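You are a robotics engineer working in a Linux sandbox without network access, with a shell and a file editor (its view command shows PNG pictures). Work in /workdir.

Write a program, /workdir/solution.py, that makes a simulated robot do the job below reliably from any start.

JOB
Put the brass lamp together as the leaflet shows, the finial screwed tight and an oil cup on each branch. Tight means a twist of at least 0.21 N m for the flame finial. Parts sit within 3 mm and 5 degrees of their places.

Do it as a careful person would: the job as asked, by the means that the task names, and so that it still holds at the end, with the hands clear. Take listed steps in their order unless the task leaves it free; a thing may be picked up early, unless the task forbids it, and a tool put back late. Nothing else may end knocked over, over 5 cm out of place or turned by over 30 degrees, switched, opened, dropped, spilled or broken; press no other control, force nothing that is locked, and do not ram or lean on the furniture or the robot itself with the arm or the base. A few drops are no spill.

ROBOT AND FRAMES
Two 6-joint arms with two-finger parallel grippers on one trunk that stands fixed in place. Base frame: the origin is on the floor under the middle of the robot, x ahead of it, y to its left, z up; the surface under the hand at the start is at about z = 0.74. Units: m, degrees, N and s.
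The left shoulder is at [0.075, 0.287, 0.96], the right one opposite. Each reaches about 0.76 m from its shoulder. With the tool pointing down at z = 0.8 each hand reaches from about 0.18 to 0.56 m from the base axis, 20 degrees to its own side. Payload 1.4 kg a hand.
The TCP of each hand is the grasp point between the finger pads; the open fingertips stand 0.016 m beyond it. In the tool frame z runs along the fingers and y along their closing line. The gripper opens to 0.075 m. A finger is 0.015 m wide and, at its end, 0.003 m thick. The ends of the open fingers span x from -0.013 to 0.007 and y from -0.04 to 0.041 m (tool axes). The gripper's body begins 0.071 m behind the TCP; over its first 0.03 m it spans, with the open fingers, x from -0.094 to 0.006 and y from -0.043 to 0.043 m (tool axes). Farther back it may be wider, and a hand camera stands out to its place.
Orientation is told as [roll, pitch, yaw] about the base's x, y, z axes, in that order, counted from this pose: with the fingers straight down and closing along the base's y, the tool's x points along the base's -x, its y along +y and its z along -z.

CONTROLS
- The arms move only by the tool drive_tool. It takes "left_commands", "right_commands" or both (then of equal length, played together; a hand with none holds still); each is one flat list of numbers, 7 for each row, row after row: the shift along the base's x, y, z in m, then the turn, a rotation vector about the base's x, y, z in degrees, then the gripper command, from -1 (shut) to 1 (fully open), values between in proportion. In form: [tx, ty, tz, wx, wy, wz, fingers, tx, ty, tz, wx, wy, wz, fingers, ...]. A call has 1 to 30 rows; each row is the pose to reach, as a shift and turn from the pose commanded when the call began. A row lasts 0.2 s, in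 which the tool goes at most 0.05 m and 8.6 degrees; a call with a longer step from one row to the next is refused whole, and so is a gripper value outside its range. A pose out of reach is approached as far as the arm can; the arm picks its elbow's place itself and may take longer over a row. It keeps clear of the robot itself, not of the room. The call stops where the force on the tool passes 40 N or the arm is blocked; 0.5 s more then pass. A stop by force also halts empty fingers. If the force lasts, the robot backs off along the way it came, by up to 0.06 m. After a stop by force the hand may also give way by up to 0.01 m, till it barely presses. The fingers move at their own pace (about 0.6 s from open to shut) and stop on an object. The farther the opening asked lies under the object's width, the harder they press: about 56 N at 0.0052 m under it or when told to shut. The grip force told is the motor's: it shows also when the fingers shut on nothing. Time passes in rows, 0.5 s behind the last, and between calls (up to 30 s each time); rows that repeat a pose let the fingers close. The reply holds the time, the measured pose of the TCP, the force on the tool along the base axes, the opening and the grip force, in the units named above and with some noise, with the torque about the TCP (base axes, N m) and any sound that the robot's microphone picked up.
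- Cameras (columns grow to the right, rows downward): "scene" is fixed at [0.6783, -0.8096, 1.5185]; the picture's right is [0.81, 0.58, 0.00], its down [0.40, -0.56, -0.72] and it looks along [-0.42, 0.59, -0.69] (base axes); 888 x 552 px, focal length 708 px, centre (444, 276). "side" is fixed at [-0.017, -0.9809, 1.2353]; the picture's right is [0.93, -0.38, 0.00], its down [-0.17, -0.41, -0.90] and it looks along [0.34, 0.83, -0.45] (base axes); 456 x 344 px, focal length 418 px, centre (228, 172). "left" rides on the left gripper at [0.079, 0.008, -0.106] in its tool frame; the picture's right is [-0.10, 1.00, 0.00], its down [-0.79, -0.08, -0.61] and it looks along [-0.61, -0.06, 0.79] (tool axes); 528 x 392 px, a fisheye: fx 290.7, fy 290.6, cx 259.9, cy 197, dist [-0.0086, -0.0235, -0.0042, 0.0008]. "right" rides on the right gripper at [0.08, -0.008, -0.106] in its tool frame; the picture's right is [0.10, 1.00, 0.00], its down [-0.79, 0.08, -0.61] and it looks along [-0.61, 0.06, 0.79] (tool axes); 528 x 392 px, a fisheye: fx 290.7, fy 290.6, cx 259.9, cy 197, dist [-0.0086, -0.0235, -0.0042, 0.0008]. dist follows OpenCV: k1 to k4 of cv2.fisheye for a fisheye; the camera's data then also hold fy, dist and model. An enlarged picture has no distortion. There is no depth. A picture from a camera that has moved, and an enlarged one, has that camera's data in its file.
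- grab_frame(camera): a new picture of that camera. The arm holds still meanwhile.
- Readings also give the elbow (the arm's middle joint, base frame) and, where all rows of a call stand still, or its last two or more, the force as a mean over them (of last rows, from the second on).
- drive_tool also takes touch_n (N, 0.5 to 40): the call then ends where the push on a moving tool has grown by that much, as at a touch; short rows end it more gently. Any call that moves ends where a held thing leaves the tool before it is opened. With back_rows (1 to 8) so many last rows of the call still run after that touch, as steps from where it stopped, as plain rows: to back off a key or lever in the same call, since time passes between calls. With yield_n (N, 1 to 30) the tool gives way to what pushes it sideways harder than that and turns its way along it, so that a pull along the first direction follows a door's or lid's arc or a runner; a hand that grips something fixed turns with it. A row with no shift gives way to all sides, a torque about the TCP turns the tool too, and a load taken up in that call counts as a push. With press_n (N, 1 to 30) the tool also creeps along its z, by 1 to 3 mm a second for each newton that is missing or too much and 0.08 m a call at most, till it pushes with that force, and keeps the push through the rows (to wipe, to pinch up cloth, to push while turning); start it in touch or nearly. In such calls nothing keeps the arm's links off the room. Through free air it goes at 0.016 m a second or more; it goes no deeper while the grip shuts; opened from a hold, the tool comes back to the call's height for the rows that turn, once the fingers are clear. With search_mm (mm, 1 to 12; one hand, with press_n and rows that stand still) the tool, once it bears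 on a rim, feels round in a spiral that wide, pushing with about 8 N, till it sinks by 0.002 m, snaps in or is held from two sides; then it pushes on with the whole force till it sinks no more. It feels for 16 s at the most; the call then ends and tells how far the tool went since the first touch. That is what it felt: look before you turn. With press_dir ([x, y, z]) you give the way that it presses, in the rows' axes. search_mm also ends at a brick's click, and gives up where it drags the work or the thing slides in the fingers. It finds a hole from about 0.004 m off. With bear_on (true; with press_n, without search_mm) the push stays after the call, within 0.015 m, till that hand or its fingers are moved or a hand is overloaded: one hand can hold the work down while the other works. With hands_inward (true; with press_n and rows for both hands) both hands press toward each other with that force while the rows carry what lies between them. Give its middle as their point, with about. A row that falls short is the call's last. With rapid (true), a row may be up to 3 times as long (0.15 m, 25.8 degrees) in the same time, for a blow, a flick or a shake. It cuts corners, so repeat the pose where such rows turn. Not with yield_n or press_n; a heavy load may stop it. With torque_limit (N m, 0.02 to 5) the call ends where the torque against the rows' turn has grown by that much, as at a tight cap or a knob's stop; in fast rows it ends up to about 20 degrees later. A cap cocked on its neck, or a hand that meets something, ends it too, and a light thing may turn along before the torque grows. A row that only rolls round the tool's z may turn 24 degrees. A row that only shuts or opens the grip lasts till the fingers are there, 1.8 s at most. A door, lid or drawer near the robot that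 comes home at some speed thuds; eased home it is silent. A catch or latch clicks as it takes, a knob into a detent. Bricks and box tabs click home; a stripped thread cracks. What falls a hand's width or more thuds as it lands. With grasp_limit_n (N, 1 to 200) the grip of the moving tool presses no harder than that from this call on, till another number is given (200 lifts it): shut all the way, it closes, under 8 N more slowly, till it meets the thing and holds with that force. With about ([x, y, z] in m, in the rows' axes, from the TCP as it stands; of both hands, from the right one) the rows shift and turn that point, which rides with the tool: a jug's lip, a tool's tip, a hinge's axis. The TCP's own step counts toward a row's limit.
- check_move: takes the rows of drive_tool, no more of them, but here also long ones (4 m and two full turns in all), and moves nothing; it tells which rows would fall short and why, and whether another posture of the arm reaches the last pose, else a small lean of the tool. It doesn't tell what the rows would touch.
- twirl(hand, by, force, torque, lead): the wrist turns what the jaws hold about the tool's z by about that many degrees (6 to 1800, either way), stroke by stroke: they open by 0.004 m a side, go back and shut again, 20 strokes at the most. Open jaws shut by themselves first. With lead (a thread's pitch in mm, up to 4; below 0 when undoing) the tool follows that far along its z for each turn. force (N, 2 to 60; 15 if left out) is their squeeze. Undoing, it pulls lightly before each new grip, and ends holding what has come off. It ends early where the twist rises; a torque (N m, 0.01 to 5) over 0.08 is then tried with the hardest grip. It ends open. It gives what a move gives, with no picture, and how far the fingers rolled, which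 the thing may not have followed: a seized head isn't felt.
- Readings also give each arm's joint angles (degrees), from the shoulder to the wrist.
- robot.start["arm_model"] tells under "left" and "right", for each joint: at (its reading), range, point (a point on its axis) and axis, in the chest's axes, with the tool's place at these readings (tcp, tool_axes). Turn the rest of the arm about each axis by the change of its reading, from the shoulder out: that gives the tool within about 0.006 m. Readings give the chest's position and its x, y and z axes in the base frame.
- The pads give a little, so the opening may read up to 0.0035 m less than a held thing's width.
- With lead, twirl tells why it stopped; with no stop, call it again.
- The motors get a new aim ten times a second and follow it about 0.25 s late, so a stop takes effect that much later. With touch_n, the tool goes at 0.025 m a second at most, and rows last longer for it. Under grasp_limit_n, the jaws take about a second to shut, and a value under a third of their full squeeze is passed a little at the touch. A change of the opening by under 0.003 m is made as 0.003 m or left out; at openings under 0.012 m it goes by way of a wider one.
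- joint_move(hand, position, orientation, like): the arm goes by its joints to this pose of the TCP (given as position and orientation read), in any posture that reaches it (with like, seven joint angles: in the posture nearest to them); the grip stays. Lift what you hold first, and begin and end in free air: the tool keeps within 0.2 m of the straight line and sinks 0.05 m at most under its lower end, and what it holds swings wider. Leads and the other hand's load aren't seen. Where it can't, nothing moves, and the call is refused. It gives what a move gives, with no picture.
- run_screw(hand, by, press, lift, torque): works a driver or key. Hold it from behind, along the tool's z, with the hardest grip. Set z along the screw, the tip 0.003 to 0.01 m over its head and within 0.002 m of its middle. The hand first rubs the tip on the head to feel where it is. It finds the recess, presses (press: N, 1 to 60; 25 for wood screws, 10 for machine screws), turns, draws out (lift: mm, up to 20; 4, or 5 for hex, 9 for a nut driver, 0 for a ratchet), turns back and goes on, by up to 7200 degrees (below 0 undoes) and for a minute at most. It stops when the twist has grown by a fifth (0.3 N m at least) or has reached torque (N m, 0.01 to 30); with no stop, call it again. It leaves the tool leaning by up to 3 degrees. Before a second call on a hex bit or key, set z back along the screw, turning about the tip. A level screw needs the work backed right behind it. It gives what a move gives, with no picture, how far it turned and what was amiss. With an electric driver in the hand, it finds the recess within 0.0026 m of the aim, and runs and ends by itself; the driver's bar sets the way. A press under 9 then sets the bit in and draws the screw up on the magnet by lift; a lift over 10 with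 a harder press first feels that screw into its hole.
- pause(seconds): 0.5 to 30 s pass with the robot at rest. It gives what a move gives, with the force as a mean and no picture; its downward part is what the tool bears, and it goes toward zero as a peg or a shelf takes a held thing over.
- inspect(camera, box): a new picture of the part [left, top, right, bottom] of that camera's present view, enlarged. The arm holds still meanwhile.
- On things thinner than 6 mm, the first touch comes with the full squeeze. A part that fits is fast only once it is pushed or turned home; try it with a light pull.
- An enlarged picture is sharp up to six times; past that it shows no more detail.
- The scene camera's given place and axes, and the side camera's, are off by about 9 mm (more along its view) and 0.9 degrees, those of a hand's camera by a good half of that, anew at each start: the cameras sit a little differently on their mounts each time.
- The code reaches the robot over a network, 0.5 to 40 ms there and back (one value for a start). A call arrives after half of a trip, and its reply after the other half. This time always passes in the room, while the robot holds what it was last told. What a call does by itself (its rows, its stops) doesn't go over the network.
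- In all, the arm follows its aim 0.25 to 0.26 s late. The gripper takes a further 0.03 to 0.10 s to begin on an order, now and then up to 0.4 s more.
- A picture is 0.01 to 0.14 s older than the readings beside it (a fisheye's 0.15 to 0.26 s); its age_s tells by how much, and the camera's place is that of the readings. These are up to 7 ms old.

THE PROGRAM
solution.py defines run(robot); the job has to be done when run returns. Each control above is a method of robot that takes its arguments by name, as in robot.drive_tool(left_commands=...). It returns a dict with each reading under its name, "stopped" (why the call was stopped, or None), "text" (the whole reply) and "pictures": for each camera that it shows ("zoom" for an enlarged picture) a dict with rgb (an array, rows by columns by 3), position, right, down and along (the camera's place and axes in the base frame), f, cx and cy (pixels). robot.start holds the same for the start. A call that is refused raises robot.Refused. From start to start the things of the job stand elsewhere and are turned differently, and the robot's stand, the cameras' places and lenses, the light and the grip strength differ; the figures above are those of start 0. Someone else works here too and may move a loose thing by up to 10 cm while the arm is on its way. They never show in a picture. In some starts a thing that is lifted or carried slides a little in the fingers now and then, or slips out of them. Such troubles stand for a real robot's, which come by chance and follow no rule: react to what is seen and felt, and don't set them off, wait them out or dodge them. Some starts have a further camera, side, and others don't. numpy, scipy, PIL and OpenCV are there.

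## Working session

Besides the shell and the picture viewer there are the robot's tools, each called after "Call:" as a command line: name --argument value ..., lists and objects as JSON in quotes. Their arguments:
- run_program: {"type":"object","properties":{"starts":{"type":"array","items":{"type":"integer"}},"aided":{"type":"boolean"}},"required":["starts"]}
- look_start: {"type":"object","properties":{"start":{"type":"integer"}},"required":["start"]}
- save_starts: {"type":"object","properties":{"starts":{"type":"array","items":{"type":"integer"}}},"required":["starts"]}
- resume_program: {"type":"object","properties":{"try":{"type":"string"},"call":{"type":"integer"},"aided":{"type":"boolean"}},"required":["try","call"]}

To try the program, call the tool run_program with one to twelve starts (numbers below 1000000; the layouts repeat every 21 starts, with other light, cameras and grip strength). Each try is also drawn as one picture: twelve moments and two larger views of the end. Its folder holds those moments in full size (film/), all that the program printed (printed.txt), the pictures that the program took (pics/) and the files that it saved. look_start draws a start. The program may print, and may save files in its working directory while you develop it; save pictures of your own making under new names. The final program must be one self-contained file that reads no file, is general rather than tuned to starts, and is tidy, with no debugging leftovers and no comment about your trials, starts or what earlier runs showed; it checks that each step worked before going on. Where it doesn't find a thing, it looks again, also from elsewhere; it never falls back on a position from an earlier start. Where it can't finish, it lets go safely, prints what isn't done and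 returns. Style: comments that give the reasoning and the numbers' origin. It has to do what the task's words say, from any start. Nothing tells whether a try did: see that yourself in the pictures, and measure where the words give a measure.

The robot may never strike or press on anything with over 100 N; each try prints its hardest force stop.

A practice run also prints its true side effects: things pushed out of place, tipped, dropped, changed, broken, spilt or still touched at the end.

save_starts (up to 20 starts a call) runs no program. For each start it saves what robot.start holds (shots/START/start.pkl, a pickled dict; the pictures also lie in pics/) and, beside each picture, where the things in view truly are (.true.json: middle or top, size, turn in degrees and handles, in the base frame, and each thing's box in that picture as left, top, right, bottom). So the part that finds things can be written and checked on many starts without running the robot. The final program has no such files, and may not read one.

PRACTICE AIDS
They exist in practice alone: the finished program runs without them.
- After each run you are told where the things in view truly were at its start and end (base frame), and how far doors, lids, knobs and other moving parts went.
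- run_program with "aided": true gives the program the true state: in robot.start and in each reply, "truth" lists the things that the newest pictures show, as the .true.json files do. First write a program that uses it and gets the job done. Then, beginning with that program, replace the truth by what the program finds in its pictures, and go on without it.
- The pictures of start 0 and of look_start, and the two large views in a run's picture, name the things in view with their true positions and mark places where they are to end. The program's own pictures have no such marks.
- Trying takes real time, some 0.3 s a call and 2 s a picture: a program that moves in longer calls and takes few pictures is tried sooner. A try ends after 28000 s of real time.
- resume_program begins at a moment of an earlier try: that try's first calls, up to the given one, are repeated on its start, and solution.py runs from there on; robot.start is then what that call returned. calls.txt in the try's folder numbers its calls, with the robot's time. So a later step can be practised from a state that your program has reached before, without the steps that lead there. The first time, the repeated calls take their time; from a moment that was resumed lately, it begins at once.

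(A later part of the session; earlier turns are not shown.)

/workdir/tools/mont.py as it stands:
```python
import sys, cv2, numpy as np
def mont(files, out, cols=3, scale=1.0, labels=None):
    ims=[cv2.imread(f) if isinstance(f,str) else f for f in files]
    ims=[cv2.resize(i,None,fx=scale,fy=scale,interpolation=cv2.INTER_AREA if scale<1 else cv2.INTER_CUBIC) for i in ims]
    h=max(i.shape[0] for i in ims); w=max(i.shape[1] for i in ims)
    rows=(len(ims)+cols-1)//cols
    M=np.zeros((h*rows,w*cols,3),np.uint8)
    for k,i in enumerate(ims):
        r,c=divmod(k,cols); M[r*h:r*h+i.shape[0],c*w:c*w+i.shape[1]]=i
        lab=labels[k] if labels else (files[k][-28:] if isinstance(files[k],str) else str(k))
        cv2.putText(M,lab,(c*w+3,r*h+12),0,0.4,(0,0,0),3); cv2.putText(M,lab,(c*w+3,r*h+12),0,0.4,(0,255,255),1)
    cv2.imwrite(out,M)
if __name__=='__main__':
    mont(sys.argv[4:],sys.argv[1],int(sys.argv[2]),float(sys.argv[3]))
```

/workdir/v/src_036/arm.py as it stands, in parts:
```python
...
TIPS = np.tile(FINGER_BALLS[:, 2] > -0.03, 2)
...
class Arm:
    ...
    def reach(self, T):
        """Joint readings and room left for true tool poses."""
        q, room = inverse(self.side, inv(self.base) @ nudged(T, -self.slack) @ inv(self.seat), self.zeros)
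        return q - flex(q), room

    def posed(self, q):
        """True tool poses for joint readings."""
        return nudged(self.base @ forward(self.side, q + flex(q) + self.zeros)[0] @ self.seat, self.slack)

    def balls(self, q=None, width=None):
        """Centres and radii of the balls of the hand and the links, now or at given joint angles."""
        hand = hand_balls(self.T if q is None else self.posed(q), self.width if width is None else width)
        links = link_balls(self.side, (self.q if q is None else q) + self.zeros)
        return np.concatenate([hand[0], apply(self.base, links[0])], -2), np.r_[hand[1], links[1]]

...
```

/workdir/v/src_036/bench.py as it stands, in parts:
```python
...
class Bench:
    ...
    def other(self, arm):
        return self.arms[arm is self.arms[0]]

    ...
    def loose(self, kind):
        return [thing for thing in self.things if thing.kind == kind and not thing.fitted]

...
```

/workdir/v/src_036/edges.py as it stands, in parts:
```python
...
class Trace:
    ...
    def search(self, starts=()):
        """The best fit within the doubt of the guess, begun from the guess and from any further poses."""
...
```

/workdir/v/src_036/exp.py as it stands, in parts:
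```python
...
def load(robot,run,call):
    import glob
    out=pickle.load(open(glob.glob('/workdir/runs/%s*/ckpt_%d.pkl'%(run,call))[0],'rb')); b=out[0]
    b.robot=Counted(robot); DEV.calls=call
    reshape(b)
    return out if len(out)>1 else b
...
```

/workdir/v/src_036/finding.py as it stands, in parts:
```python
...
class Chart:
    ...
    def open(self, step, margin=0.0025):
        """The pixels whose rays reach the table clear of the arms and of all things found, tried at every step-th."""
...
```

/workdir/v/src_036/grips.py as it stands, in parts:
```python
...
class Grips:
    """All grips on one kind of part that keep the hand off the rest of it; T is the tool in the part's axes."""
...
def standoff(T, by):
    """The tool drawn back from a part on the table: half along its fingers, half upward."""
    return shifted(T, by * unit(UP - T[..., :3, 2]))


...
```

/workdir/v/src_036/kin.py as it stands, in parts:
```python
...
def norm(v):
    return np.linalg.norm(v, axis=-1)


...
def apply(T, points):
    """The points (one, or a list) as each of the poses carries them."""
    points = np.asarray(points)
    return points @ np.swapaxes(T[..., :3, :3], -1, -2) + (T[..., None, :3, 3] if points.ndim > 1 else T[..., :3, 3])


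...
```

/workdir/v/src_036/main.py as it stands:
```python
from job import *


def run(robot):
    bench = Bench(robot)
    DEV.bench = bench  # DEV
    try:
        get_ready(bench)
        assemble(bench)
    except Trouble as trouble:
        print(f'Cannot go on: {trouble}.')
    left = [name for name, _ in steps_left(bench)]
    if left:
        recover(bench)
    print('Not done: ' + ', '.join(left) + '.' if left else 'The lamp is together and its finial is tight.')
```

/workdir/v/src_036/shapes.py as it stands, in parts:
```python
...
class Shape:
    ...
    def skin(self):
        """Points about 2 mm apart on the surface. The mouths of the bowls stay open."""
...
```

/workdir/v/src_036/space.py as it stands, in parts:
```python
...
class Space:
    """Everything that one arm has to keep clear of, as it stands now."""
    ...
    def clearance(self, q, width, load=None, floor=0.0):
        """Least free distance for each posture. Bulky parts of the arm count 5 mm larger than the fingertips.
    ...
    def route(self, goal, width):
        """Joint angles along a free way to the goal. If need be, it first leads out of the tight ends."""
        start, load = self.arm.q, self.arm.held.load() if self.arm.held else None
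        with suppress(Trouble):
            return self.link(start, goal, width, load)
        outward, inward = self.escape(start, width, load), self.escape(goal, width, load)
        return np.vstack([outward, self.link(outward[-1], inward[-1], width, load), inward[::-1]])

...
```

```bash
cd /workdir; ls runs/036_start110/pics | wc -l; python3 tools/mont.py v/m.png 4 1 runs/036_start110/fits/0044.jpg runs/036_start110/fits/0045.jpg runs/036_start110/fits/0048.jpg runs/036_start110/fits/0049.jpg;  awk '$1>=160 && $1<=176' runs/036_start110/log.txt | grep "fit#" | cut -c1-120; cat src/bench.py
```

```text
856
 164    fit#48 left stout q 0.98 sur 23 share 1.00 [ 6.7 -5.7 -0.5] 
 167    fit#49 left stout q 0.91 sur 1 share 1.00 [ 0.8 -0.6 -0. ] 
 176    fit#50 left stout q 0.87 sur 0 share 0.87 [-0.1  0.1  0.1] 
from space import *


# --- The parts, the cameras, and looking at the one with the other -------------------------------------------

ORDER = ['dish', 'stout', 'ring', 'slim', *['branch'] * 4, 'bowl', 'bead', 'finial', *['cup'] * 4]     # the leaflet's
ROD = 0.219         # height of the rod's tip
# Height at which each part sits on the rod: the foot's neck, then the parts' own heights added up.
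LEVELS = {'dish': 0.0405, 'stout': 0.0605, 'ring': 0.1005, 'slim': 0.1185, 'bowl': 0.1685, 'bead': 0.1945,
          'finial': 0.2085}
STACK = ['foot', *LEVELS]
PEGS = {'branch': 0.016, 'cup': 0.009}      # length of a branch's tenon, and of its pin
# How each kind can rest on the table: the upward direction in its own axes and the height of its origin (mm).
UPRIGHT = ((0, 0, 1), 0)
RESTS = {kind: [UPRIGHT] for kind in ('foot', 'dish', 'stout', 'ring', 'slim', 'bowl', 'bead', 'cup')}
RESTS['branch'] = [((0.06, 1, 0), 6.6), ((0.06, -1, 0), 6.6), ((-0.36, 0, 0.93), 17), ((0.06, 0, 1), 17)]
RESTS['finial'] = [((0.22, 0.954, -0.2), 14.8), ((-0.22, 0.954, -0.2), 14.8)]
PUT_WAYS = {'branch': 3, 'finial': 1}    # how many of these are steady enough to put a part down in
LYING, TEETER = ('branch', 'finial'), doubt(0.0007, 2)      # these rest less surely than on a flat foot
ROUND = ('foot', 'dish', 'stout', 'slim', 'bead')     # these look alike however they are turned
SYMMETRY = {'ring': 90, 'bowl': 72, 'cup': 72}        # and these after so many degrees
# How a part may come to lie after a fall, worked out from its shape.
FALLEN = {'dish': [((0, 0, -1), 20)], 'bowl': [((0, 0, -1), 26)], 'ring': [((0, 0, -1), 18), ((1, 0, 0), 29)],
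          'stout': [((1, 0, 0), 19.4), ((0.9, 0, 0.45), 9.5), ((0.9, 0, -0.45), 27.4)], 'slim': [((1, 0, 0), 13.2)],
          'bead': [((1, 0, 0), 14.9)], 'cup': [((0, 0, -1), 28), ((0.95, 0, 0.31), 12)], 'finial': [UPRIGHT, ((0, 0.98, -0.2), 13)]}
ON_EDGE = {'cup': 25, 'ring': 29}       # radius of the parts that can be righted in two quarter turns
FIXTURES = ('leaflet', 'block')


def laid(kind, rest, R, place):
    """Poses of a part at rest in one of its ways, turned by R, with its middle over a place on the table."""
    up, height = unit(rest[0]), rest[1] / 1000
    R = R @ rot(unit(np.cross(up, UP) + [1e-9, 0, 0]) * np.radians(angle(up, UP)))
    return pose(R, (place - R @ SHAPE[kind].centre) * [1, 1, 0] + [0, 0, TABLE + height])


def resting(shift, degrees):
    """Doubt of a thing that lies on a level face: free to slide and to turn, but not to rise or lean."""
    return doubt([shift, shift, 0.0002], [0.15, 0.15, degrees])


class Thing:
    """A part of the lamp: loose on the table, held by an arm, or fitted to another part."""

    def __init__(self, bench, kind, T, cov):
        self.kind, self.shape = kind, SHAPE[kind]
        self.fitted, self.seen, self.lost = False, False, True
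        self.failures, self.fitting, self.refuted, self.origin = [], None, None, T
        self.frame = Frame(bench.belief, T, cov)
        self.shapes = [self.shape, SHAPE['rod']] if kind == 'foot' else [self.shape]

    @property
    def T(self):
        return self.frame.T

    @property
    def centre(self):
        return apply(self.T, self.shape.centre)

    @property
    def upset(self):
        return self.kind in ON_EDGE and self.T[2, 2] < -0.5

    def skin(self):
        return apply(self.T, np.vstack([shape.skin() for shape in self.shapes]))

    def failed(self, arm, grips):
        """A cost for the grips that are like one that has failed with this arm."""
        cost = np.zeros(len(grips))
        for who, G in self.failures:
            apart = norm(grips[:, :3, :3].reshape(-1, 9) - G[:3, :3].ravel()) + norm(grips[:, :3, 3] - G[:3, 3]) / 0.03
            cost += (who is arm) * 1.2 * np.exp(-apart / 0.6)
        return cost

    def load(self):
        """A thinned-out skin, in the axes of the hand that holds the thing."""
        points = self.shape.skin()
        return apply(self.frame.local, points[::len(points) // 80 + 1])


class Bench:
    """The robot, and all that it knows of the table."""

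    def __init__(self, robot):
        self.robot, self.belief = robot, Belief()
        self.things, self.clutter = [], np.zeros((0, 3))
        self.arms = [Arm(self, side) for side in SIDES]
        # The side camera is left out: it is not always there, and too far off to tell small parts apart.
        self.lenses = {name: View(robot.start['pictures'][name]) for name in ('scene', *SIDES)}
        T = self.lenses['scene'].read       # the task: off by about 9 mm, more along the view, and 0.9 degrees
        self.cameras = {'scene': Frame(self.belief, T, doubt([0.008, 0.008, 0.016], 0.8, T[:3, :3]))}
        self.cameras.update({arm.side: arm.camera for arm in self.arms})
        self.aimed = self.tight = self.checked = False      # the steps of the job that add no part

    def other(self, arm):
        return self.arms[arm is self.arms[0]]

    def nearest(self, thing):
        return min(self.arms, key=lambda arm: norm(SHOULDER[arm.side] - thing.centre))

    def fitted(self, kind):
        return [thing for thing in self.things if thing.kind == kind and thing.fitted]

    def loose(self, kind):
        return [thing for thing in self.things if thing.kind == kind and not thing.fitted]

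    def lost(self):
        return [thing for thing in self.things if thing.lost and thing.kind not in FIXTURES]

    def call(self, control, **arguments):
        try:
            return getattr(self.robot, control)(**arguments)
        except self.robot.Refused as refusal:
            raise Trouble(f'{control} was refused: {refusal}') from refusal

    def snap(self, name, at=None, radius=0.0):
        """A camera's whole picture, or an enlarged one of a ball round a point; None if that is out of sight."""
        view = None
        if at is None:
            view = View(self.call('grab_frame', camera=name)['pictures'][name])
        else:
            lens, P = self.lenses[name], apply(inv(self.cameras[name].T), at)
            middle, half = lens.project(P), max(radius / norm(P) * lens.f, lens.h / 12)
            if angle(P, UP) < 56 and (middle > 8).all() and (middle < [lens.w - 8, lens.h - 8]).all():
                low, high = np.maximum(middle - half, 0), np.minimum(middle + half, [lens.w, lens.h])
                box = [int(v) for v in (*low, *high)]
                view = View(self.call('inspect', camera=name, box=box)['pictures']['zoom'])
        if view:
            view.camera, view.name = self.cameras[name], name
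        return view

    def screen(self, camera, but=None, fingers=True, arms=None, margin=0.0005):
        """A test of which points the arms, and the parts but one, hide from a camera."""
        solids = [(shape, inv(t.T), margin) for t in self.things if t is not but and not t.lost for shape in t.shapes]
        balls = [np.zeros((0, 4))]
        for arm in self.arms if arms is None else arms:
            centres, radii = arm.balls()
            own = camera is arm.camera
            if fingers:
                solids += [(SHAPE[name], inv(arm.T @ pose(p=[0, sign * arm.width / 2, 0])), margin + 0.001 * (not own))
                           for name, sign in (('finger', 1), ('thumb', -1))]
            solids.append((SHAPE['palm'], inv(arm.T), 0.0))
            if not own:
                balls.append(np.column_stack([centres, radii])[len(TIPS) + 16:])
        balls = np.vstack(balls)

        def hidden(eye, X):
            out = shaded(eye, X, balls[:, :3], balls[:, 3])
            for shape, back, grown in solids:
                if not out.all():
                    out[~out] = shape.hides(apply(back, eye), apply(back, X[~out]), grown)
            return out
        hidden.solids = [([k for k in SHAPE if SHAPE[k] is s][0], b, m) for s, b, m in solids]  # DEV
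        return hidden

    def trace(self, view, thing, shape=None):
        """The thing's edges in a picture, as believed now."""
        cov = self.belief.spread(thing.frame, view.camera, thing.T[:3, 3])
        return Trace(view, view.camera.T, shape or thing.shape, thing.T, cov, self.screen(view.camera, thing))

    def accept(self, trace, frame):
        self.belief.learn(frame, trace.view.camera, trace.T, trace.A, trace.b)

    def waver(self, thing, shift, degrees):
        """Add doubt to the hands and to a thing: it may move in the fingers, or turn and shift with what carries it."""
        for arm in self.arms:
            arm.loosen(doubt(shift / 2, shift * 110))
        if thing.frame.parent in self.arms:
            return thing.frame.parent.slipped(doubt(shift * 0.7, degrees))
        for part in self.things:
            if part is thing or part.kind == 'ring' and thing.kind in PEGS and thing.frame.parent:
                part.frame.loosen(resting(0, degrees * (part.kind not in ROUND)))
        root = thing.frame
        while root.parent:
            root = root.parent
        root.loosen(resting(shift / 2, 0))

    def measure(self, view, thing, shape=None, need=0.6):
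        """Fit the thing in a picture and learn from it. True if it is there, False if not, None if hidden."""
        trace = self.trace(view, thing, shape) if view else None
        if not trace or not trace.draw() or trace.share < 0.2:
            return None
        holder = thing.frame.parent if thing.frame.parent in self.arms else None
        before, best, nearest, draw = self.belief.cov, None, trace, np.random.default_rng(0)
        # The filter may be too sure: the lamp can shift, and a part can slide or swing in the fingers. The
        # wider the doubt that a match needs, the better it has to be.
        levels = [(0, 0, 0), (0.002, 2, 0.08), (0.006, 8, 0.16)] + [(0.006, 20, 0.17)] * 2 * bool(holder)
        for level, (shift, degrees, toll) in enumerate(levels):
            self.belief.cov, starts = before.copy(), []
            self.waver(thing, shift, degrees)
            if holder and shift:
                swings = draw.normal(0, np.radians(degrees) * np.array([0.6, 1.2, 0.6]), (level + 1, 3)) @ holder.T[:3, :3].T
                starts = [about(apply(holder.T, holder.pad), R) @ nearest.T for R in rot(np.vstack([swings, -swings]))]
            trace = self.trace(view, thing, shape).search(starts)
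            nearest = max(nearest, trace, key=lambda fit: fit.quality)
            show(trace, (thing.kind if shape is not SHAPE['tip'] else 'tip') + '+' * bool(shift), need + toll)  # DEV
            if trace.worth - toll > (best[0] if best else need):
                best = trace.worth - toll, trace, self.belief.cov
            if best and best[0] > 0.74:
                break
        self.belief.cov = best[2] if best else before
        if best:
            self.accept(best[1], thing.frame)
        return bool(best)

    def calibrate(self, arm):
        """Find the camera's true seat on the hand from the outlines of the fingers, at two openings.

        Dark fingers show badly against a dark table, so the hand is rolled to other backgrounds if need be."""
        shots = []
        for roll in (0, 70, -70):
            with suppress(Trouble):
                if roll:
                    travel(self, arm, arm.home @ pose(turn(UP, roll)))
                for opening in (0.03, 0.06):
                    arm.grip(opening)
                    views = self.snap(arm.side), self.snap(arm.side, apply(arm.T, [0, 0, -0.005]), 0.055)
                    shots = [(view, jaws(arm.width)) for view in views] + shots
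            # The camera is off most along its view, by up to 0.02 m, which the outlines' size has to tell.
            starts = shifted(arm.T, np.outer(np.linspace(-0.024, 0.024, 11), unit((arm.T - arm.camera.T)[:3, 3])))
            quality, T, cov = max((self.fit_jaws(arm, shots, start) for start in starts), key=lambda fit: fit[0])
            for _ in range(4):
                quality, T, cov = self.fit_jaws(arm, shots, T)
            log('CALIBRATED', arm.side, roll, quality, difference(T, arm.T) * 1000)  # DEV
            if quality > 0.85:
                break
        J = lever(arm.camera.T[:3, 3] - T[:3, 3])
        arm.camera.put(arm.T @ inv(T) @ arm.camera.T, J @ cov @ J.T * (1 if quality > 0.8 else 25), arm)

    def fit_jaws(self, arm, shots, T):
        """Fit the fingers in one picture after another, from a guess of the tool's pose.

        Gives the mean quality of the four best fits, and the tool's pose and doubt if the camera is as stated."""
        cov, qualities = self.belief.spread(arm, arm.camera, arm.T[:3, 3]), [0.0] * 4
        for view, shape in shots:
            trace = Trace(view, arm.camera.T, shape, T, cov, self.screen(arm.camera, fingers=False)).search()
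            qualities.append(trace.worth)
            if trace.worth > 0.7:
                T, cov = trace.T, np.linalg.inv(np.linalg.inv(cov) + trace.A)
        return np.sort(qualities)[-4:].mean(), T, cov
```

View /workdir/v/m.png

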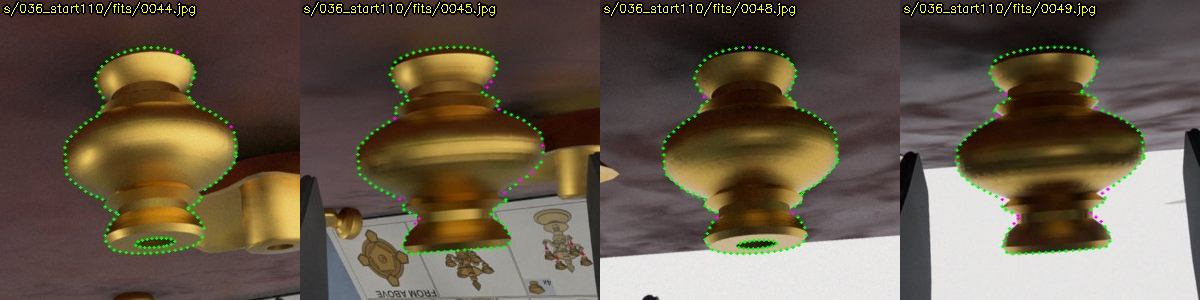

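```bash
cd /workdir; f(){ awk -v a=$2 -v b=$3 '$1>=a && $1<=b' runs/036_start$1/log.txt | grep -v "settle\|guess\|fit#" | cut -c1-150; echo; }; f 113 755 830; f 118 722 770; f 116 1440 1480; f 107 465 500; f 110 560 600
```

```text
 759 off [-0.1 -0.6 28.6 -0.1 -0.5 -0.1] sd [ 5.7  6.5  2.5  6.3  5.8 25.5]
 761    sink 21.63 0.0 [ 0.4 -1.1 21.4  0.1 -0.1 -0.1] [-0.3 -1.7  0. ]
 763    sink 14.4 0.0 [ 0.5 -0.9 16.7 -0.  -0.2  0. ] [ 0.6 -0.6 -0.7]
 765    sink 9.69 0.0 [-0.3  0.   7.9  0.2  0.1  0.1] [ 1.2 -0.3  0.6]
 767    sink 1.5 0.0 [ 0.1 -0.4  2.7 -0.  -0.2 -0. ] [ 1.  -0.4 -0.4]
 768    lowered -1.0 0.0 [ 0.4 -0.6  1.4 -2.1 -4.4 -0.4] [ 0.1 -0.2  1.8]
 776 witnessed bead [1 1 1]
 776 seated bead [-0.1 -0.5 -0.1] 0.26
 776 CKPT
 777 PLAN finial 1.15 ('left', np.int64(3203), np.int64(6)) 0
 785 astray left [ 15.8 -16.2  30.3 -61.3 -72.6  -4.2] [-1.7  1.   3.9] [ 34.8  45.6  89.1  43.2 108.6 -94.4]
 786 astray left [ 15.9 -16.3  30.3 -62.4 -73.9  -5.1] [-2.   0.   4.2] [ 34.8  45.5  89.2  43.  108.6 -94.5]
 787 TROUBLE the left arm is held up
 800 CKPT
 805 PLAN finial 1.66 ('right', np.int64(3172), np.int64(5)) 0
 806 trouble passed over: no free way for the right arm
 822 before close [-0.1  0.2  0.3 -3.4  0.5 -0.9]
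 823 closed 23.4 26.0
 826 in hand 23.4 [ 1.   0.9  1.7  3.4  2.7 -2. ]
 830 face left -12 5 0.22

 722    sink 17.44 0.0 [ 0.6 -0.6 20.4  0.2 -0.2 -0.1] [-0.8  0.7 -0.7]
 723    sink 13.43 0.0 [ 0.7 -0.6 16.4  0.1 -0.2 -0.1] [-0.4  0.2  0.6]
 724    sink 9.36 0.0 [ 0.5 -0.6 13.2  0.2 -0.3 -0.1] [ 0.6  0.1 -0.1]
 725    sink 6.2 0.0 [ 0.6 -0.5  9.8  0.2 -0.2 -0.1] [0.1 0.1 0.1]
 726    sink 2.83 0.0 [ 0.8 -0.5  5.7  0.1 -0.2 -0.2] [ 0.1  0.6 -0.7]
 727    lowered -1.0 0.0 [ 0.2 -0.8  1.3  1.5 -2.3 -3.4] [0.3 0.  0.3]
 735 witnessed bead [1 1 1]
 735 seated bead [ 0.  -0.1  0.2] 0.07
 735 CKPT
 736 PLAN finial 1.11 ('left', np.int64(3148), np.int64(2)) 0
 744 astray left [ 12.6 -14.8  24.6 -56.1 -62.1  -8. ] [-1.1  0.1  2.2] [ 39.1  44.5  88.4  44.6 100.1 -78. ]
 745 astray left [ 12.7 -14.9  24.5 -56.1 -62.1  -8.2] [-0.9  0.8  3.4] [ 39.1  44.5  88.3  44.6 100.1 -78. ]
 746 TROUBLE the left arm is held up
 758 CKPT
 763 PLAN finial 1.67 ('left', np.int64(117), np.int64(5)) 0

1442 SURVEY right 4
1444    blob [ 71.1 -21.   75.2] 1499.07 True
1445    blob [ 46.1 -23.3  75.2] 251.43 True
1446    blob [ 84.6 -41.9  75.2] 158.71 True
1450 SURVEY scene 4
1452    blob [ 86.6 -76.4  75.2] 2330.18 True
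1453    blob [ 70.1 -21.8  75.2] 1417.12 True
1453 FOUND cup scene at [ 68.2 -21.3  75.2] -130
1453 PLAN cup inf None 0
1453 RELAY cup inf 0.62 inf None
1453       stroke right 0.27 0.0 28.41 [1. 0. 0.]
1453 RAKE cup right [ 73.7 -21.   75.3] [-0.   0.8 -0.5] [1. 0. 0.] 70.0
1461 astray right [ 12.9  -1.2  27.5  11.5 -61.5  -6.6] [-1.2 -0.4  3.2] [  2.   77.2  56.1 -12.8  83.3  84.5]
1462 astray right [ 13.   -1.2  27.5  11.5 -61.5  -6.6] [-2.1 -0.3  3.8] [  2.   77.2  56.1 -12.8  83.3  84.5]
1463 TROUBLE the right arm is held up
1474 CKPT

 468 off [ 1.9  1.6 36.6  0.3  0.   0.2] sd [4.1 2.3 2.7 5.  4.1 4.1]
 477 off [-0.6 -0.  17.7  0.1  0.5  0.3] sd [3.3 1.9 2.7 4.1 3.8 3.3]
 479    sink 10.72 0.0 [ 1.7 -0.6 15.3 -0.2 -0.7  0.1] [0.2 0.4 0.6]
 480    sink 10.72 2.0 [-0.4 -0.9 10.2  0.  -0.6 -0.2] [ 0.4 -0.7  0.3]
 481 SHORT left hand would fall short: row 1, 2, 3, 4, 5 (row 1: the arm would meet the other arm; short by 0.004 m and 0.0 degrees; no clear posture 
 481 ENTERING FAILED True [-0.4 -0.9 10.2  0.9 -9.8 -3.4]
 483    lift 9.16 7.84 [-0.9  0.9 -1.7]
 485    lift 9.29 -1.44 [-0.8  0.9 -1.3]
 485 TROUBLE the left arm would fall short
 489    lift 8.96 8.04 [ 0.4  0.  -1.1]
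 491    lift 8.56 -0.52 [-0.5  0.7 -2.8]
 491 put down branch [31.3 23.4 74.7] -33.43 [0.1 1.  0. ]

 560 off [-0.   0.4 19.2  0.1  0.  -0. ] sd [3.6 3.6 2.4 3.9 3.8 3. ]
 562    sink 12.24 0.0 [ 1.2  1.2 16.7  0.2 -0.3 -0. ] [-0.6 -0.9 -0.8]
 564    sink 12.24 2.0 [ 1.9  0.3 15.8  0.3 -0.6 -0.2] [ 1.  -0.2 -1.1]
 566    sink 8.76 0.0 [ 1.7  0.7 15.5  0.6 -0.9 -0.1] [-0.6 -1.1  0.8]
 568    sink 8.76 3.5 [ 0.4  1.5 10.5  0.1 -0.3  0.4] [ 2.4  0.8 -2.1]
 570    sink 5.0 0.0 [ 0.6  1.3 10.8  0.3 -0.6  0.3] [-0.1  1.  -0.2]
 572    sink 5.0 3.5 [-1.3  1.1  4.7 -0.2  0.1  0.1] [ 1.3  0.6 -2.1]
 574    sink -2.0 0.0 [-0.4  1.9  1.1  0.  -0.2  0.2] [-0.7 -1.1  0.6]
 576    sink -6.0 1.5 [-0.3  1.8 -0.7  0.4 -0.5  0.4] [ 1.2  1.1 -1.6]
 584 witnessed branch [1 1 1]
 584 seated branch [-0.2  0.5  3.8] 4.26
 584 TROUBLE the branch is not on its seat
 594 CKPT
 598 PLAN branch 0.82 ('left', np.int64(290), np.int64(0)) 0
```

```bash
cd /workdir; cat src/space.py; cat > tools/heldup.py <<'E'
import sys; sys.path.insert(0,'/workdir/src')
from exp import *
DEV.on=False
class R: start={}; Refused=Exception
for run,call,side,q in (('036_start113',776,0,[34.8,45.6,89.1,43.2,108.6,-94.4]),('036_start118',735,0,[39.1,44.5,88.4,44.6,100.1,-78.]),('036_start116',1474,1,[2.,77.2,56.1,-12.8,83.3,84.5])):
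    b=load(R,run,call); a=b.arms[side]; q=np.array(q)
    T=a.posed(q); print(run,'tcp',T[:3,3]*100,'z',T[:3,2],'x',T[:3,0]); c,r=a.balls(q,0.044)
    for t in b.things:
        d,_=cKDTree(t.skin()).query(c); k=(d-r).argmin()
        if (d-r)[k]<0.04: print('  ',t.kind,t.centre*100,'gap',(d-r)[k]*1000,'ball',k,len(TIPS),c[k]*100)
    k=(c[:,2]-r).argmin(); print('   table',(c[k,2]-r[k]-TABLE)*1000,k, 'finial',[t.centre*100 for t in b.things if t.kind=='finial'])
E
python3 tools/heldup.py
```

```text
from arm import *


# --- Keeping clear -------------------------------------------------------------------------------------------

TRUNK = np.array([[-0.2, -0.42, 0.0], [0.125, 0.42, 0.89]])     # corners of the plate that carries the arms
CLEAR = 0.015       # m kept round the hand on free moves: several times the error of a fast move


class Space:
    """Everything that one arm has to keep clear of, as it stands now."""

    def __init__(self, bench, arm, ignore=(), other=True):
        self.arm = arm
        things = [t for t in bench.things if t not in ignore and t is not arm.held]
        self.tree = cKDTree(np.vstack([bench.clutter] + [t.skin() for t in things]), balanced_tree=False, compact_nodes=False)
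        self.other = bench.other(arm).balls() if other else None

    def clearance(self, q, width, load=None, floor=0.0):
        """Least free distance for each posture. Bulky parts of the arm count 5 mm larger than the fingertips.

        load: points of a held thing, in tool axes. floor: how much lower the table counts."""
        centres, radii = self.arm.balls(q, width)
        radii = radii + 0.005 * np.r_[~TIPS, np.ones(len(radii) - len(TIPS))]
        if load is not None:
            centres = np.concatenate([apply(self.arm.posed(q), load), centres], -2)
            radii = np.r_[np.zeros(len(load)), radii]
        small = radii < 0.02
        gap = centres[..., 2] - TABLE + floor - radii
        for mine, far in ((small, 0.035), (~small, 0.09)):
            apart = self.tree.query(centres[..., mine, :], distance_upper_bound=far)[0]
            gap[..., mine] = np.minimum(gap[..., mine], apart - radii[mine])
        gap = gap.min(-1)
        # check_move shows that the robot keeps about 0.04 m from its plate and 0.015 m from its upper arm.
        ends, sizes = centres[..., :-4, :], radii[:-4]
        outside = np.maximum(np.maximum(TRUNK[0] - ends, ends - TRUNK[1]), 0)
        gap = np.minimum(gap, (norm(outside) - sizes).min(-1) - 0.034)
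        hand = np.r_[:len(radii) - 40:5, len(radii) - 40:len(radii) - 12]
        upper = norm(centres[..., hand, None, :] - centres[..., None, -4:, :])
        gap = np.minimum(gap, (upper - radii[hand, None] - radii[-4:]).min((-1, -2)) - 0.01)
        if self.other is not None:
            mine, theirs = ((r > 0.006) | (np.arange(len(r)) % 6 == 0) for r in (radii, self.other[1]))
            apart = norm(centres[..., mine, None, :] - self.other[0][theirs])
            gap = np.minimum(gap, (apart - radii[mine, None] - self.other[1][theirs]).min((-1, -2)) - 0.015)
        return gap

    def route(self, goal, width):
        """Joint angles along a free way to the goal. If need be, it first leads out of the tight ends."""
        start, load = self.arm.q, self.arm.held.load() if self.arm.held else None
        with suppress(Trouble):
            return self.link(start, goal, width, load)
        outward, inward = self.escape(start, width, load), self.escape(goal, width, load)
        return np.vstack([outward, self.link(outward[-1], inward[-1], width, load), inward[::-1]])

    def escape(self, q, width, load):
        """Small steps from a posture into the open, each the one of many drawn that gains most room."""
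        way, draw = [q], np.random.default_rng(0)
        for _ in range(10):
            steps = way[-1] + np.linspace(0, 1, 5)[:, None, None] * draw.normal(0, [1, 1, 1, 2, 2, 3], (80, 6))
            gap = np.minimum(self.clearance(steps, width, load), 2 * CLEAR)
            gain = (gap[-1] - gap[0]) * (gap.min(0) > gap[0] - 0.0005) * (self.arm.reach(self.arm.posed(steps[-1]))[1] > 1)
            if gain.max() > 0.0005:
                way.append(steps[-1, gain.argmax()])
        return np.array(way)

    def link(self, start, goal, width, load):
        """A free way between two postures: direct, or by way of one or two drawn ones."""
        arm = self.arm
        ends = self.clearance(np.array([start, goal]), width, load)
        tips = arm.posed(np.array([start, goal]))[:, :3, 3]

        def leg(a, b):
            return a + np.linspace(0, 1, int(np.abs((b - a) * [1, 1, 1, 0.6, 0.5, 0.4]).max() / 2) + 2)[1:, None] * (b - a)

        def free(a, b):
            # Near an end that is itself tight, the way need only widen with the distance from it.
            for q in (leg(a, b)[3::4], leg(a, b)):
                if len(q):
                    away = norm(arm.posed(q)[:, None, :3, 3] - tips)
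                    need = np.minimum((ends - 0.002 + 0.15 * away).min(1), CLEAR)
                    if (self.clearance(q, width, load) < need).any():
                        return False
            return True

        if free(start, goal):
            return leg(start, goal)
        draw = np.random.default_rng(0)
        for scatter in (8, 16, 28, 45):
            vias = start + draw.uniform(0, 1, (70, 1)) * (goal - start) + draw.normal(0, scatter, (70, 6))
            vias = np.clip(vias - [0, 0.7 * scatter, 0, 0, 0, 0], Q_LOW + 8, Q_HIGH - 8)
            vias = vias[(arm.reach(arm.posed(vias))[1] > 5) & (self.clearance(vias, width, load) > 1.5 * CLEAR)]
            vias = vias[np.argsort(norm(vias - start) + norm(vias - goal))]
            outward, inward = [], []
            for via in vias[:25]:
                out, back = free(start, via), free(via, goal)
                if out and back:
                    return np.vstack([leg(start, via), leg(via, goal)])
                outward, inward = outward + [via] * out, inward + [via] * back
            for a in outward[:4]:
                for b in inward[:4]:
                    if free(a, b):
                        return np.vstack([leg(start, a), leg(a, b), leg(b, goal)])
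        raise Trouble(f'no free way for the {arm.side} arm')

    def way_out(self, T, width, length=0.05):
        """The straight way off a tight place that gains room soonest: its end, and the least room on it."""
        back = -T[:3, 2]
        ways = unit([back, back + 0.4 * UP, back + UP, back + 3 * UP, UP, back * [1, 1, 0]]
                    + [back + 0.4 * sign * T[:3, 0] for sign in (1, -1)])
        steps = length * np.array([0.06, 0.12, 0.2, 0.3, 0.45, 0.7, 1.0])
        poses = shifted(T, ways[:, None] * steps[:, None])
        q, room = self.arm.reach(poses)
        usable = np.minimum.accumulate(room, 1) > min(self.arm.reach(T)[1], 0) - 0.5
        gap = np.where(usable, self.clearance(q, width, floor=0.003), -0.001)
        best = np.argmax(4 * gap.min(1) + np.minimum(gap, CLEAR).mean(1) + 0.01 * usable.mean(1))
        return [T, *poses[best]][usable[best].sum()], gap[best].min()


def travel(bench, arm, T, pace=0.04):
    """Take the arm to a true pose along a free way."""
    goal, room = arm.reach(T)
    if room < 0:
        raise Trouble(f'a pose is out of the {arm.side} arm\'s reach')
    q = Space(bench, arm).route(goal, arm.width)
    poses, last, rows = forward(arm.side, q)[0], arm.read, []
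    for k in range(len(q) - 1):
        step = difference(poses[k + 1], last)
        # Short rows near both ends, where things are close and the arm would cut corners.
        near = min(norm(poses[k, :3, 3] - end[:3, 3]) for end in (arm.read, poses[-1]))
        if max(norm(step[:3]), norm(step[3:]) / 3.2) > min(pace, 0.015 + near / 2):
            rows, last = rows + [k], poses[k]
    arm.steer(q[rows + [-1]])


def withdraw(bench, arm):
    """Draw the hand straight back out of wherever it is."""
    arm.follow([Space(bench, arm).way_out(arm.T, arm.width)[0]], 0.01, free=False)
036_start113 tcp [47.  12.  80.1] z [ 0.3  0.2 -0.9] x [0.6 0.7 0.4]
   dish [48.6 -2.6 79. ] gap 34.58365227707733 ball 74 150 [44.   3.4 82.8]
   ring [48.6 -2.7 84.9] gap 31.30917007386152 ball 153 150 [42.9  2.2 84.2]
   branch [43.9 -0.8 86.6] gap 10.4579904530054 ball 169 150 [39.2  3.6 87. ]
   branch [50.4  2.1 86.4] gap 25.455338885623693 ball 165 150 [47.3  7.6 86.8]
   bowl [49.  -2.4 92.1] gap 35.08026561267657 ball 176 150 [39.8  5.  94.6]
   finial [44.3 12.3 74.9] gap 17.953338141224215 ball 79 150 [45.3 13.5 78.5]
   table 43.476067175212016 79 finial [array([44.3, 12.3, 74.9])]
036_start118 tcp [44.2  9.4 79.4] z [ 0.1  0.2 -1. ] x [0.5 0.9 0.2]
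   dish [49.  -4.1 79.1] gap 39.33872539026373 ball 68 150 [43.7  2.3 82.6]
   ring [48.8 -4.1 84.9] gap 31.29493682425246 ball 153 150 [42.4 -0.3 85. ]
   branch [44.  -2.5 86.4] gap -0.31119656113583194 ball 153 150 [42.4 -0.3 85. ]
   bowl [49.3 -4.1 92.2] gap 26.205229928482712 ball 176 150 [39.9  3.  95.3]
   finial [41.9  8.7 74.9] gap 11.802026165493313 ball 77 150 [42.4 10.8 77.9]
   table 36.55285460969171 79 finial [array([41.9,  8.7, 74.9])]
036_start116 tcp [ 75.  -21.1  77.7] z [ 0.9  0.1 -0.5] x [-0.1  1.   0. ]
   cup [ 69.4 -20.9  75.8] gap -6.003889017040727 ball 138 150 [ 69.7 -22.   76.9]
   table 8.006057470268502 79 finial [array([45.7,  3.2, 97.6])]
```

```bash
cd /workdir; cat > tools/heldup.py <<'E'
import sys; sys.path.insert(0,'/workdir/src')
from exp import *
DEV.on=False
class R: start={}; Refused=Exception
for run,call,side,k,q in (('036_start113',776,0,3203,[34.8,45.6,89.1,43.2,108.6,-94.4]),('036_start118',735,0,3148,[39.1,44.5,88.4,44.6,100.1,-78.])):
    b=load(R,run,call); a=b.arms[side]; q=np.array(q); g=Grips.of('finial'); t=b.loose('finial')[0]
    o=b.other(a); o.q=o.reach(o.home)[0]; o.T=o.posed(o.q)
    T=standoff(t.T@g.T[k],0.05); goal=a.reach(T)[0]; a.width=g.opening[k]
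    sp=Space(b,a); way=sp.route(goal,a.width); c=sp.clearance(way,a.width); P=a.posed(way)
    print(run,'start',a.q,'goal',goal,'stuck',q, 'open',a.width)
    for i in list(range(0,len(way),3))+[len(way)-1]: print('  ',way[i],P[i,:3,3]*100,round(c[i]*1000,1), round(norm(way[i]-q),1))
    for by in (0.04,0.03,0.02,0.01,0): print('  standoff',by,sp.clearance(a.reach(standoff(t.T@g.T[k],by))[0],a.width)*1000, Space(b,a,[t]).clearance(a.reach(standoff(t.T@g.T[k],by))[0],a.width,floor=0.02)*1000)
E
python3 tools/heldup.py; sed -n 777,790p runs/036_start113/calls.txt;  sed -n 736,748p runs/036_start118/calls.txt
```

```text
036_start113 start [34.1 28.6 73.  41.8 81.9 -5.8] goal [ 35.   44.   88.6  50.9 108.  -93.9] stuck [ 34.8  45.6  89.1  43.2 108.6 -94.4] open 0.044
   [ 33.8  29.2  73.3  43.5  83.5 -10.4] [46.7  0.6 97.8] 25.1 90.6
   [ 32.7  30.9  74.2  48.4  88.1 -24.1] [46.8  4.4 95.2] 16.0 76.4
   [ 31.7  32.6  75.2  53.4  92.7 -37.7] [46.7  8.2 93.2] 53.7 62.8
   [ 30.3  33.8  77.5  55.4  96.4 -48.7] [46.7 11.3 91.4] 45.5 51.8
   [ 28.4  34.1  82.9  51.5  98.3 -54. ] [47.  13.8 89.1] 31.3 44.9
   [ 26.4  34.5  88.2  47.6 100.2 -59.4] [46.9 16.3 86.9] 35.7 38.9
   [ 28.4  37.3  89.6  47.6 102.9 -70.5] [46.4 16.1 84.8] 25.1 27.1
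   [ 32.4  41.3  89.   49.6 106.  -84.6] [45.7 14.3 82.7] 16.0 13.0
   [ 35.   44.   88.6  50.9 108.  -93.9] [45.1 13.  81.2] 8.6 7.9
  standoff 0.04 14.788857501637002 14.788857501637002
  standoff 0.03 18.95181427668583 18.95181427668583
  standoff 0.02 12.913923705072854 16.368297800091003
  standoff 0.01 9.408193689587236 15.102995286404095
  standoff 0 5.3635419804573505 12.782530095592138
036_start118 start [ 18.4  -7.5 127.2  -7.1  49.9 -13.2] goal [ 39.5  43.9  85.5  53.1 100.  -77.6] stuck [ 39.1  44.5  88.4  44.6 100.1 -78. ] open 0.044
   [ 18.7  -5.6 126.   -4.6  52.2 -16.2] [ 42.3   8.5 101. ] 155.9 113.5
   [ 19.5   0.3 122.3   2.8  59.3 -25. ] [43.8 10.  96.9] 155.9 98.5
   [ 20.3   6.1 118.6  10.3  66.4 -33.8] [44.6 11.7 93.1] 155.9 83.7
   [ 21.1  12.  115.   17.8  73.5 -42.7] [44.8 13.8 89.7] 135.3 69.0
   [ 21.9  17.9 111.3  25.2  80.6 -51.5] [44.5 16.  86.7] 105.3 54.6
   [ 24.8  23.5 106.3  31.6  85.6 -58. ] [44.3 15.8 85.1] 89.5 41.7
   [ 28.8  29.1 100.6  37.5  89.5 -63.4] [44.  14.3 83.9] 48.4 29.5
   [ 32.8  34.6  94.9  43.3  93.4 -68.7] [43.7 12.7 82.8] 34.4 17.7
   [ 36.8  40.2  89.3  49.2  97.3 -74. ] [43.2 11.1 81.8] 3.5 8.3
   [ 39.5  43.9  85.5  53.1 100.  -77.6] [42.9 10.  81.1] -7.7 9.0
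  standoff 0.04 -3.418837801783682 -3.418837801783682
  standoff 0.03 3.097669411576746 3.097669411576746
  standoff 0.02 8.213256642232047 8.213256642232047
  standoff 0.01 8.821592266852464 11.022171798570783
  standoff 0 3.7005822197438385 8.70956326510764
777 820.3 s grab_frame
778 820.6 s check_move
779 826.9 s drive_tool
780 828.0 s drive_tool
781 828.3 s check_move
782 833.0 s drive_tool
783 833.0 s inspect
784 833.1 s check_move
785 834.6 s drive_tool
786 836.1 s drive_tool
787 837.7 s drive_tool
788 837.7 s check_move
789 838.8 s drive_tool
790 838.8 s check_move
736 740.3 s grab_frame
737 740.6 s check_move
738 745.1 s drive_tool
739 746.2 s drive_tool
740 746.3 s check_move
741 752.4 s drive_tool
742 752.4 s inspect
743 752.5 s check_move
744 754.1 s drive_tool
745 755.6 s drive_tool
746 757.1 s drive_tool
747 757.1 s check_move
748 758.2 s drive_tool
```

```bash
cd /workdir; cat > tools/heldup.py <<'E'
import sys; sys.path.insert(0,'/workdir/src')
from exp import *
DEV.on=False
class R: start={}; Refused=Exception
for run,call,side,k,q in (('036_start113',776,0,3203,[34.8,45.6,89.1,43.2,108.6,-94.4]),('036_start118',735,0,3148,[39.1,44.5,88.4,44.6,100.1,-78.])):
    b=load(R,run,call); a=b.arms[side]; q=np.array(q); T=a.posed(q); c,r=a.balls(q,0.044)
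    for t in b.things:
        if t.fitted:
            S=t.skin(); d=(norm(S[:,None]-c)-r).min(1); X=apply(inv(T),S)*1000
            box=np.maximum(np.abs(X-[-44,0,-86])-[50,43,15],0); e=norm(box)
            if d.min()<0.03: print(run,t.kind,'ball gap',d.min()*1000,X[d.argmin()],'box gap',e.min(),X[e.argmin()], S[e.argmin()]*100)
E
python3 tools/heldup.py; ls runs/036_start113/film | head -20; ls runs/036_start113/pics | grep png | tail -n +300 | awk -F_ '$1>=770 && $1<=810' | tr '\n' ' '
```

```text
036_start113 branch ball gap 10.4579904530054 [ -87.8   28.9 -112.6] box gap 0.0 [-92.2  43.  -97.6] [42.1  0.3 86.2]
036_start113 branch ball gap 25.455338885623693 [ -0.2  75.  -74.2] box gap 31.98398381295712 [ -0.2  75.  -74.2] [50.6  5.4 87.5]
036_start118 branch ball gap -0.31119656113583194 [-89.8  38.6 -83.2] box gap 0.0 [-89.9  41.8 -82.5] [42.4 -1.6 85.9]
036_start118 bowl ball gap 26.205229928482712 [ -61.5   61.8 -143.7] box gap 44.60237603532312 [ -64.    70.6 -136. ] [45.4 -1.6 91.8]
00_0s.png
01_65s.png
02_150s.png
03_230s.png
04_398s.png
05_557s.png
06_724s.png
07_900s.png
08_1179s.png
09_1316s.png
10_1464s.png
11_1543s.png
```

```bash
cd /workdir; cat > tools/slips.py <<'E'
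import glob,re,sys
for run in sys.argv[1:]:
  for f in sorted(glob.glob(f'/workdir/runs/{run}_start*/log.txt')):
    L=open(f).read().split('\n')
    for i,l in enumerate(L):
        if 'held thing left' in l or 'not in the fingers' in l:
            prev=[x for x in L[:i] if re.search('PLAN|closed|in hand|face|off |sink|lowered|put down|lift',x)]
            kind=[x for x in L[:i] if re.search('PLAN|RELAY',x)][-1].split()[2]
            phase=prev[-1].split()[1:3]
            ent=[x for x in L[i-2:i] if 'ENTERING' in x]
            nxt=next((j for j in range(i,len(L)) if 'FOUND '+kind in L[j]),None)
            best=''
            if nxt:
                g=[]
                for x in L[nxt-1::-1]:
                    if 'guess' in x: g.append(x)
                    elif 'blob' in x: break
                g=[(float(x.split()[-2])+float(x.split()[-3]),re.search(r'\[.*\]',x).group()) for x in g if kind in x]
                best=(max(g)[1] if g else '')+L[nxt].split('at')[-1]
            print(f.split('/')[-2],l.split()[0],kind,re.search(r'row \d+',l).group() if 'row' in l else 'late',phase,ent[0].split('False')[-1][:24] if ent else '',best)
E
python3 tools/slips.py 031 034 036
```

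```text
031_start102 580 slim row 6 ['in', 'hand']  [0. 0. 1.] [44.5 20.4 74. ] 0
031_start102 1175 bowl row 4 ['in', 'hand']  [0. 0. 1.] [67.7 40.6 74. ] 41
031_start104 218 stout row 4 ['in', 'hand']  [0. 0. 1.] [47.4 10.7 74. ] 0
031_start104 462 branch row 6 ['closed', '18.2']  [0.1 1.  0. ] [ 42.6 -36.5  74.7] -125
031_start104 1097 finial row 25 ['put', 'down']  
031_start85 381 slim row 8 ['closed', '22.8']  [1. 0. 0.] [39.  30.4 75.3] -151
031_start87 77 dish row 6 ['closed', '23.9']  [0. 0. 1.] [54.9  4.3 74. ] -0
031_start89 239 ring row 6 ['closed', '57.1']  [0. 0. 1.] [32.3  6.2 74. ] 81
031_start89 696 branch row 7 ['in', 'hand']  [ 0.1 -1.   0. ] [37.5  8.9 74.7] 14
031_start90 774 bead row 8 ['closed', '28.7']  [0. 0. 1.] [41.8 34.8 74. ] 0
031_start91 1255 finial row 3 ['off', '[-0.8']  
031_start93 78 dish row 7 ['closed', '22.6']  [0. 0. 1.] [37.7  6.2 74. ] -0
031_start93 577 branch row 3 ['closed', '16.6']  [0.1 1.  0. ] [ 33.8 -57.8  74.6] 9
034_start101 151 branch row 16 ['put', 'down']  [0.1 1.  0. ] [67.6 11.4 74.7] 171
034_start103 1032 cup row 8 ['closed', '42.5']  [ 0.  0. -1.] [ 36.9 -61.   76.8] 49
034_start105 186 stout row 9 ['lowered', '68.99']  
034_start125 169 dish row 4 ['in', 'hand']  [ 101.7  166.7   82.3   [0. 0. 1.] [56.4 15.6 74. ] 0
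034_start125 904 finial row 4 ['in', 'hand']  [  -23.9  -112.7  -109. [ 0.2  1.  -0.2] [ 40.6 -14.9  75.5] 14
034_start95 618 bowl row 10 ['in', 'hand']  [ 152.9  252.6   15.4   [0. 0. 1.] [56.7 28.4 74. ] 38
034_start95 1110 cup row 6 ['closed', '42.8']  [0. 0. 1.] [ 41.  -23.7  74. ] 50
034_start96 79 branch row 6 ['closed', '18.3']  [0.1 1.  0. ] [55.9  1.9 74.6] 22
034_start96 235 stout row 6 ['lowered', '68.96']  
036_start108 1318 cup row 7 ['closed', '44.9']  [1.  0.  0.3] [ 36.9 -53.   75.2] 102
036_start110 916 finial row 8 ['closed', '25.2']  [ 0.2  1.  -0.2] [64.2 22.7 75.4] -49
036_start110 1453 cup row 5 ['in', 'hand']  [ -83.2  -21.5   17.2   [1.  0.  0.3] [39.5 10.2 75.2] -137
036_start112 457 branch row 8 ['closed', '18.7']  [ 0.1 -1.   0. ] [34.9  9.4 74.7] 10
036_start116 148 stout row 5 ['closed', '34.4']  [0. 0. 1.] [37.4 43.7 74. ] 0
036_start116 185 stout row 6 ['closed', '34.2']  [0. 0. 1.] [37.5 44.2 74. ] 0
036_start116 753 bowl row 5 ['in', 'hand']  [ 149.2  297.2  -32.5 - [0. 0. 1.] [58.8 35.7 74. ] 51
036_start116 1408 cup row 6 ['closed', '42.5']  [1.  0.  0.3] [ 68.2 -21.3  75.2] -130
036_start116 1594 cup row 6 ['closed', '45.0']  [0. 0. 1.] [ 35.1 -13.5  74. ] 55
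036_start117 239 ring row 5 ['closed', '57.3']  [0. 0. 1.] [40.1 13.7 74. ] 29
036_start124 84 dish row 4 ['in', 'hand']  [  80.3  118.8   89.8   [0. 0. 1.] [ 50.4 -13.1  74. ] -0
036_start124 1259 cup row 8 ['closed', '42.2']  [0. 0. 1.] [ 54.9 -69.9  74. ] 1
```

```bash
cd /workdir; cat src/view.py | head -60; ls runs/036_start108/pics | head -8; ls runs/036_start108/pics | tail -4; cat runs/036_start108/pics/1346_zoom.json; ls runs/036_start108 | grep ckpt | tr '\n' ' '; grep -n "def " src/edges.py
```

```text
from kin import *


def sample(image, px):
    """The image's values at the pixels; outside it, zero."""
    x, y = np.moveaxis(np.rint(px).astype(int), -1, 0)
    h, w = image.shape
    return image[np.clip(y, 0, h - 1), np.clip(x, 0, w - 1)] * ((x >= 0) & (x < w) & (y >= 0) & (y < h))


class View:
    """One picture with its lens."""

    def __init__(self, pic):
        self.rgb = pic['rgb']
        self.h, self.w = self.rgb.shape[:2]
        U, _, Vt = np.linalg.svd(np.stack([pic['right'], pic['down'], pic['along']], 1))
        self.read = pose(U @ Vt, pic['position'])
        self.f, self.c = pic['f'], np.array([pic['cx'], pic['cy']])
        self.dist = pic.get('dist')
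        if self.dist is None:
            self.c = self.c - 0.5
        self.levels = []

    def level(self, k):
        """The picture, smoothed against grain and halved k times."""
        while len(self.levels) <= k:
            self.levels.append(cv2.pyrDown(self.levels[-1]) if self.levels else
                               cv2.GaussianBlur(self.rgb.astype(np.float32), (0, 0), 0.8))
        return self.levels[k]

    def project(self, P):
        """Pixels of points given in the camera's axes."""
        if self.dist is None:
            return P[..., :2] / np.maximum(P[..., 2:], 1e-3) * self.f + self.c
        r = np.hypot(P[..., 0], P[..., 1]) + 1e-9
        a = np.minimum(np.arctan2(r, P[..., 2]), 1.45)
        k, b = self.dist, a * a
        return P[..., :2] * (self.f * a * (1 + b * (k[0] + b * (k[1] + b * (k[2] + b * k[3])))) / r)[..., None] + self.c

    def rays(self, px):
        m = (np.asarray(px, float) - self.c) / self.f
        if self.dist is not None:
            d = np.hypot(m[..., 0], m[..., 1]) + 1e-9
            a, k = d, self.dist
            for _ in range(8):
                b = a * a
                a = np.minimum(d / (1 + b * (k[0] + b * (k[1] + b * (k[2] + b * k[3])))), 1.45)
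            m = m * (np.tan(a) / d)[..., None]
        v = np.concatenate([m, np.ones_like(m[..., :1])], -1)
        return v / np.linalg.norm(v, axis=-1, keepdims=True)
000_left.json
000_left.png
000_right.json
000_right.png
000_scene.json
000_scene.png
000_side.json
000_side.png
984_zoom.json
984_zoom.png
993_zoom.json
993_zoom.png
{"position": [0.6692, 0.5057, 1.6495], "right": [-0.8628, 0.5056, 0.0], "down": [0.3931, 0.6708, -0.6289], "along": [-0.3179, -0.5426, -0.7775], "f": 3381.9, "cx": 492.0, "cy": 480.0, "age_s": 0.027}ckpt_1236.pkl ckpt_124.pkl ckpt_1296.pkl ckpt_1327.pkl ckpt_1407.pkl ckpt_1476.pkl ckpt_1489.pkl ckpt_1535.pkl ckpt_1580.pkl ckpt_1627.pkl ckpt_1675.pkl ckpt_1718.pkl ckpt_1732.pkl ckpt_1778.pkl ckpt_1825.pkl ckpt_187.pkl ckpt_1872.pkl ckpt_1956.pkl ckpt_271.pkl ckpt_334.pkl ckpt_385.pkl ckpt_444.pkl ckpt_492.pkl ckpt_528.pkl ckpt_552.pkl ckpt_603.pkl ckpt_604.pkl ckpt_62.pkl ckpt_662.pkl ckpt_714.pkl ckpt_748.pkl ckpt_813.pkl 7:def brassiness(rgb):
12:def edge_score(inner, outer, step, kind):
34:    def __init__(self, view, camera, shape, guess, cov, hidden):
39:    def draw(self):
55:    def probe(self, reach):
72:    def offsets(self):
80:    def match(self, width):
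91:    def solve(self, J, gap, weight, swell=0.0):
105:    def shift(self, by):
112:    def refine(self, reaches):
126:    def slide(self, reach):
158:    def worth(self):
162:    def search(self, starts=()):
182:    def polished(self):
```

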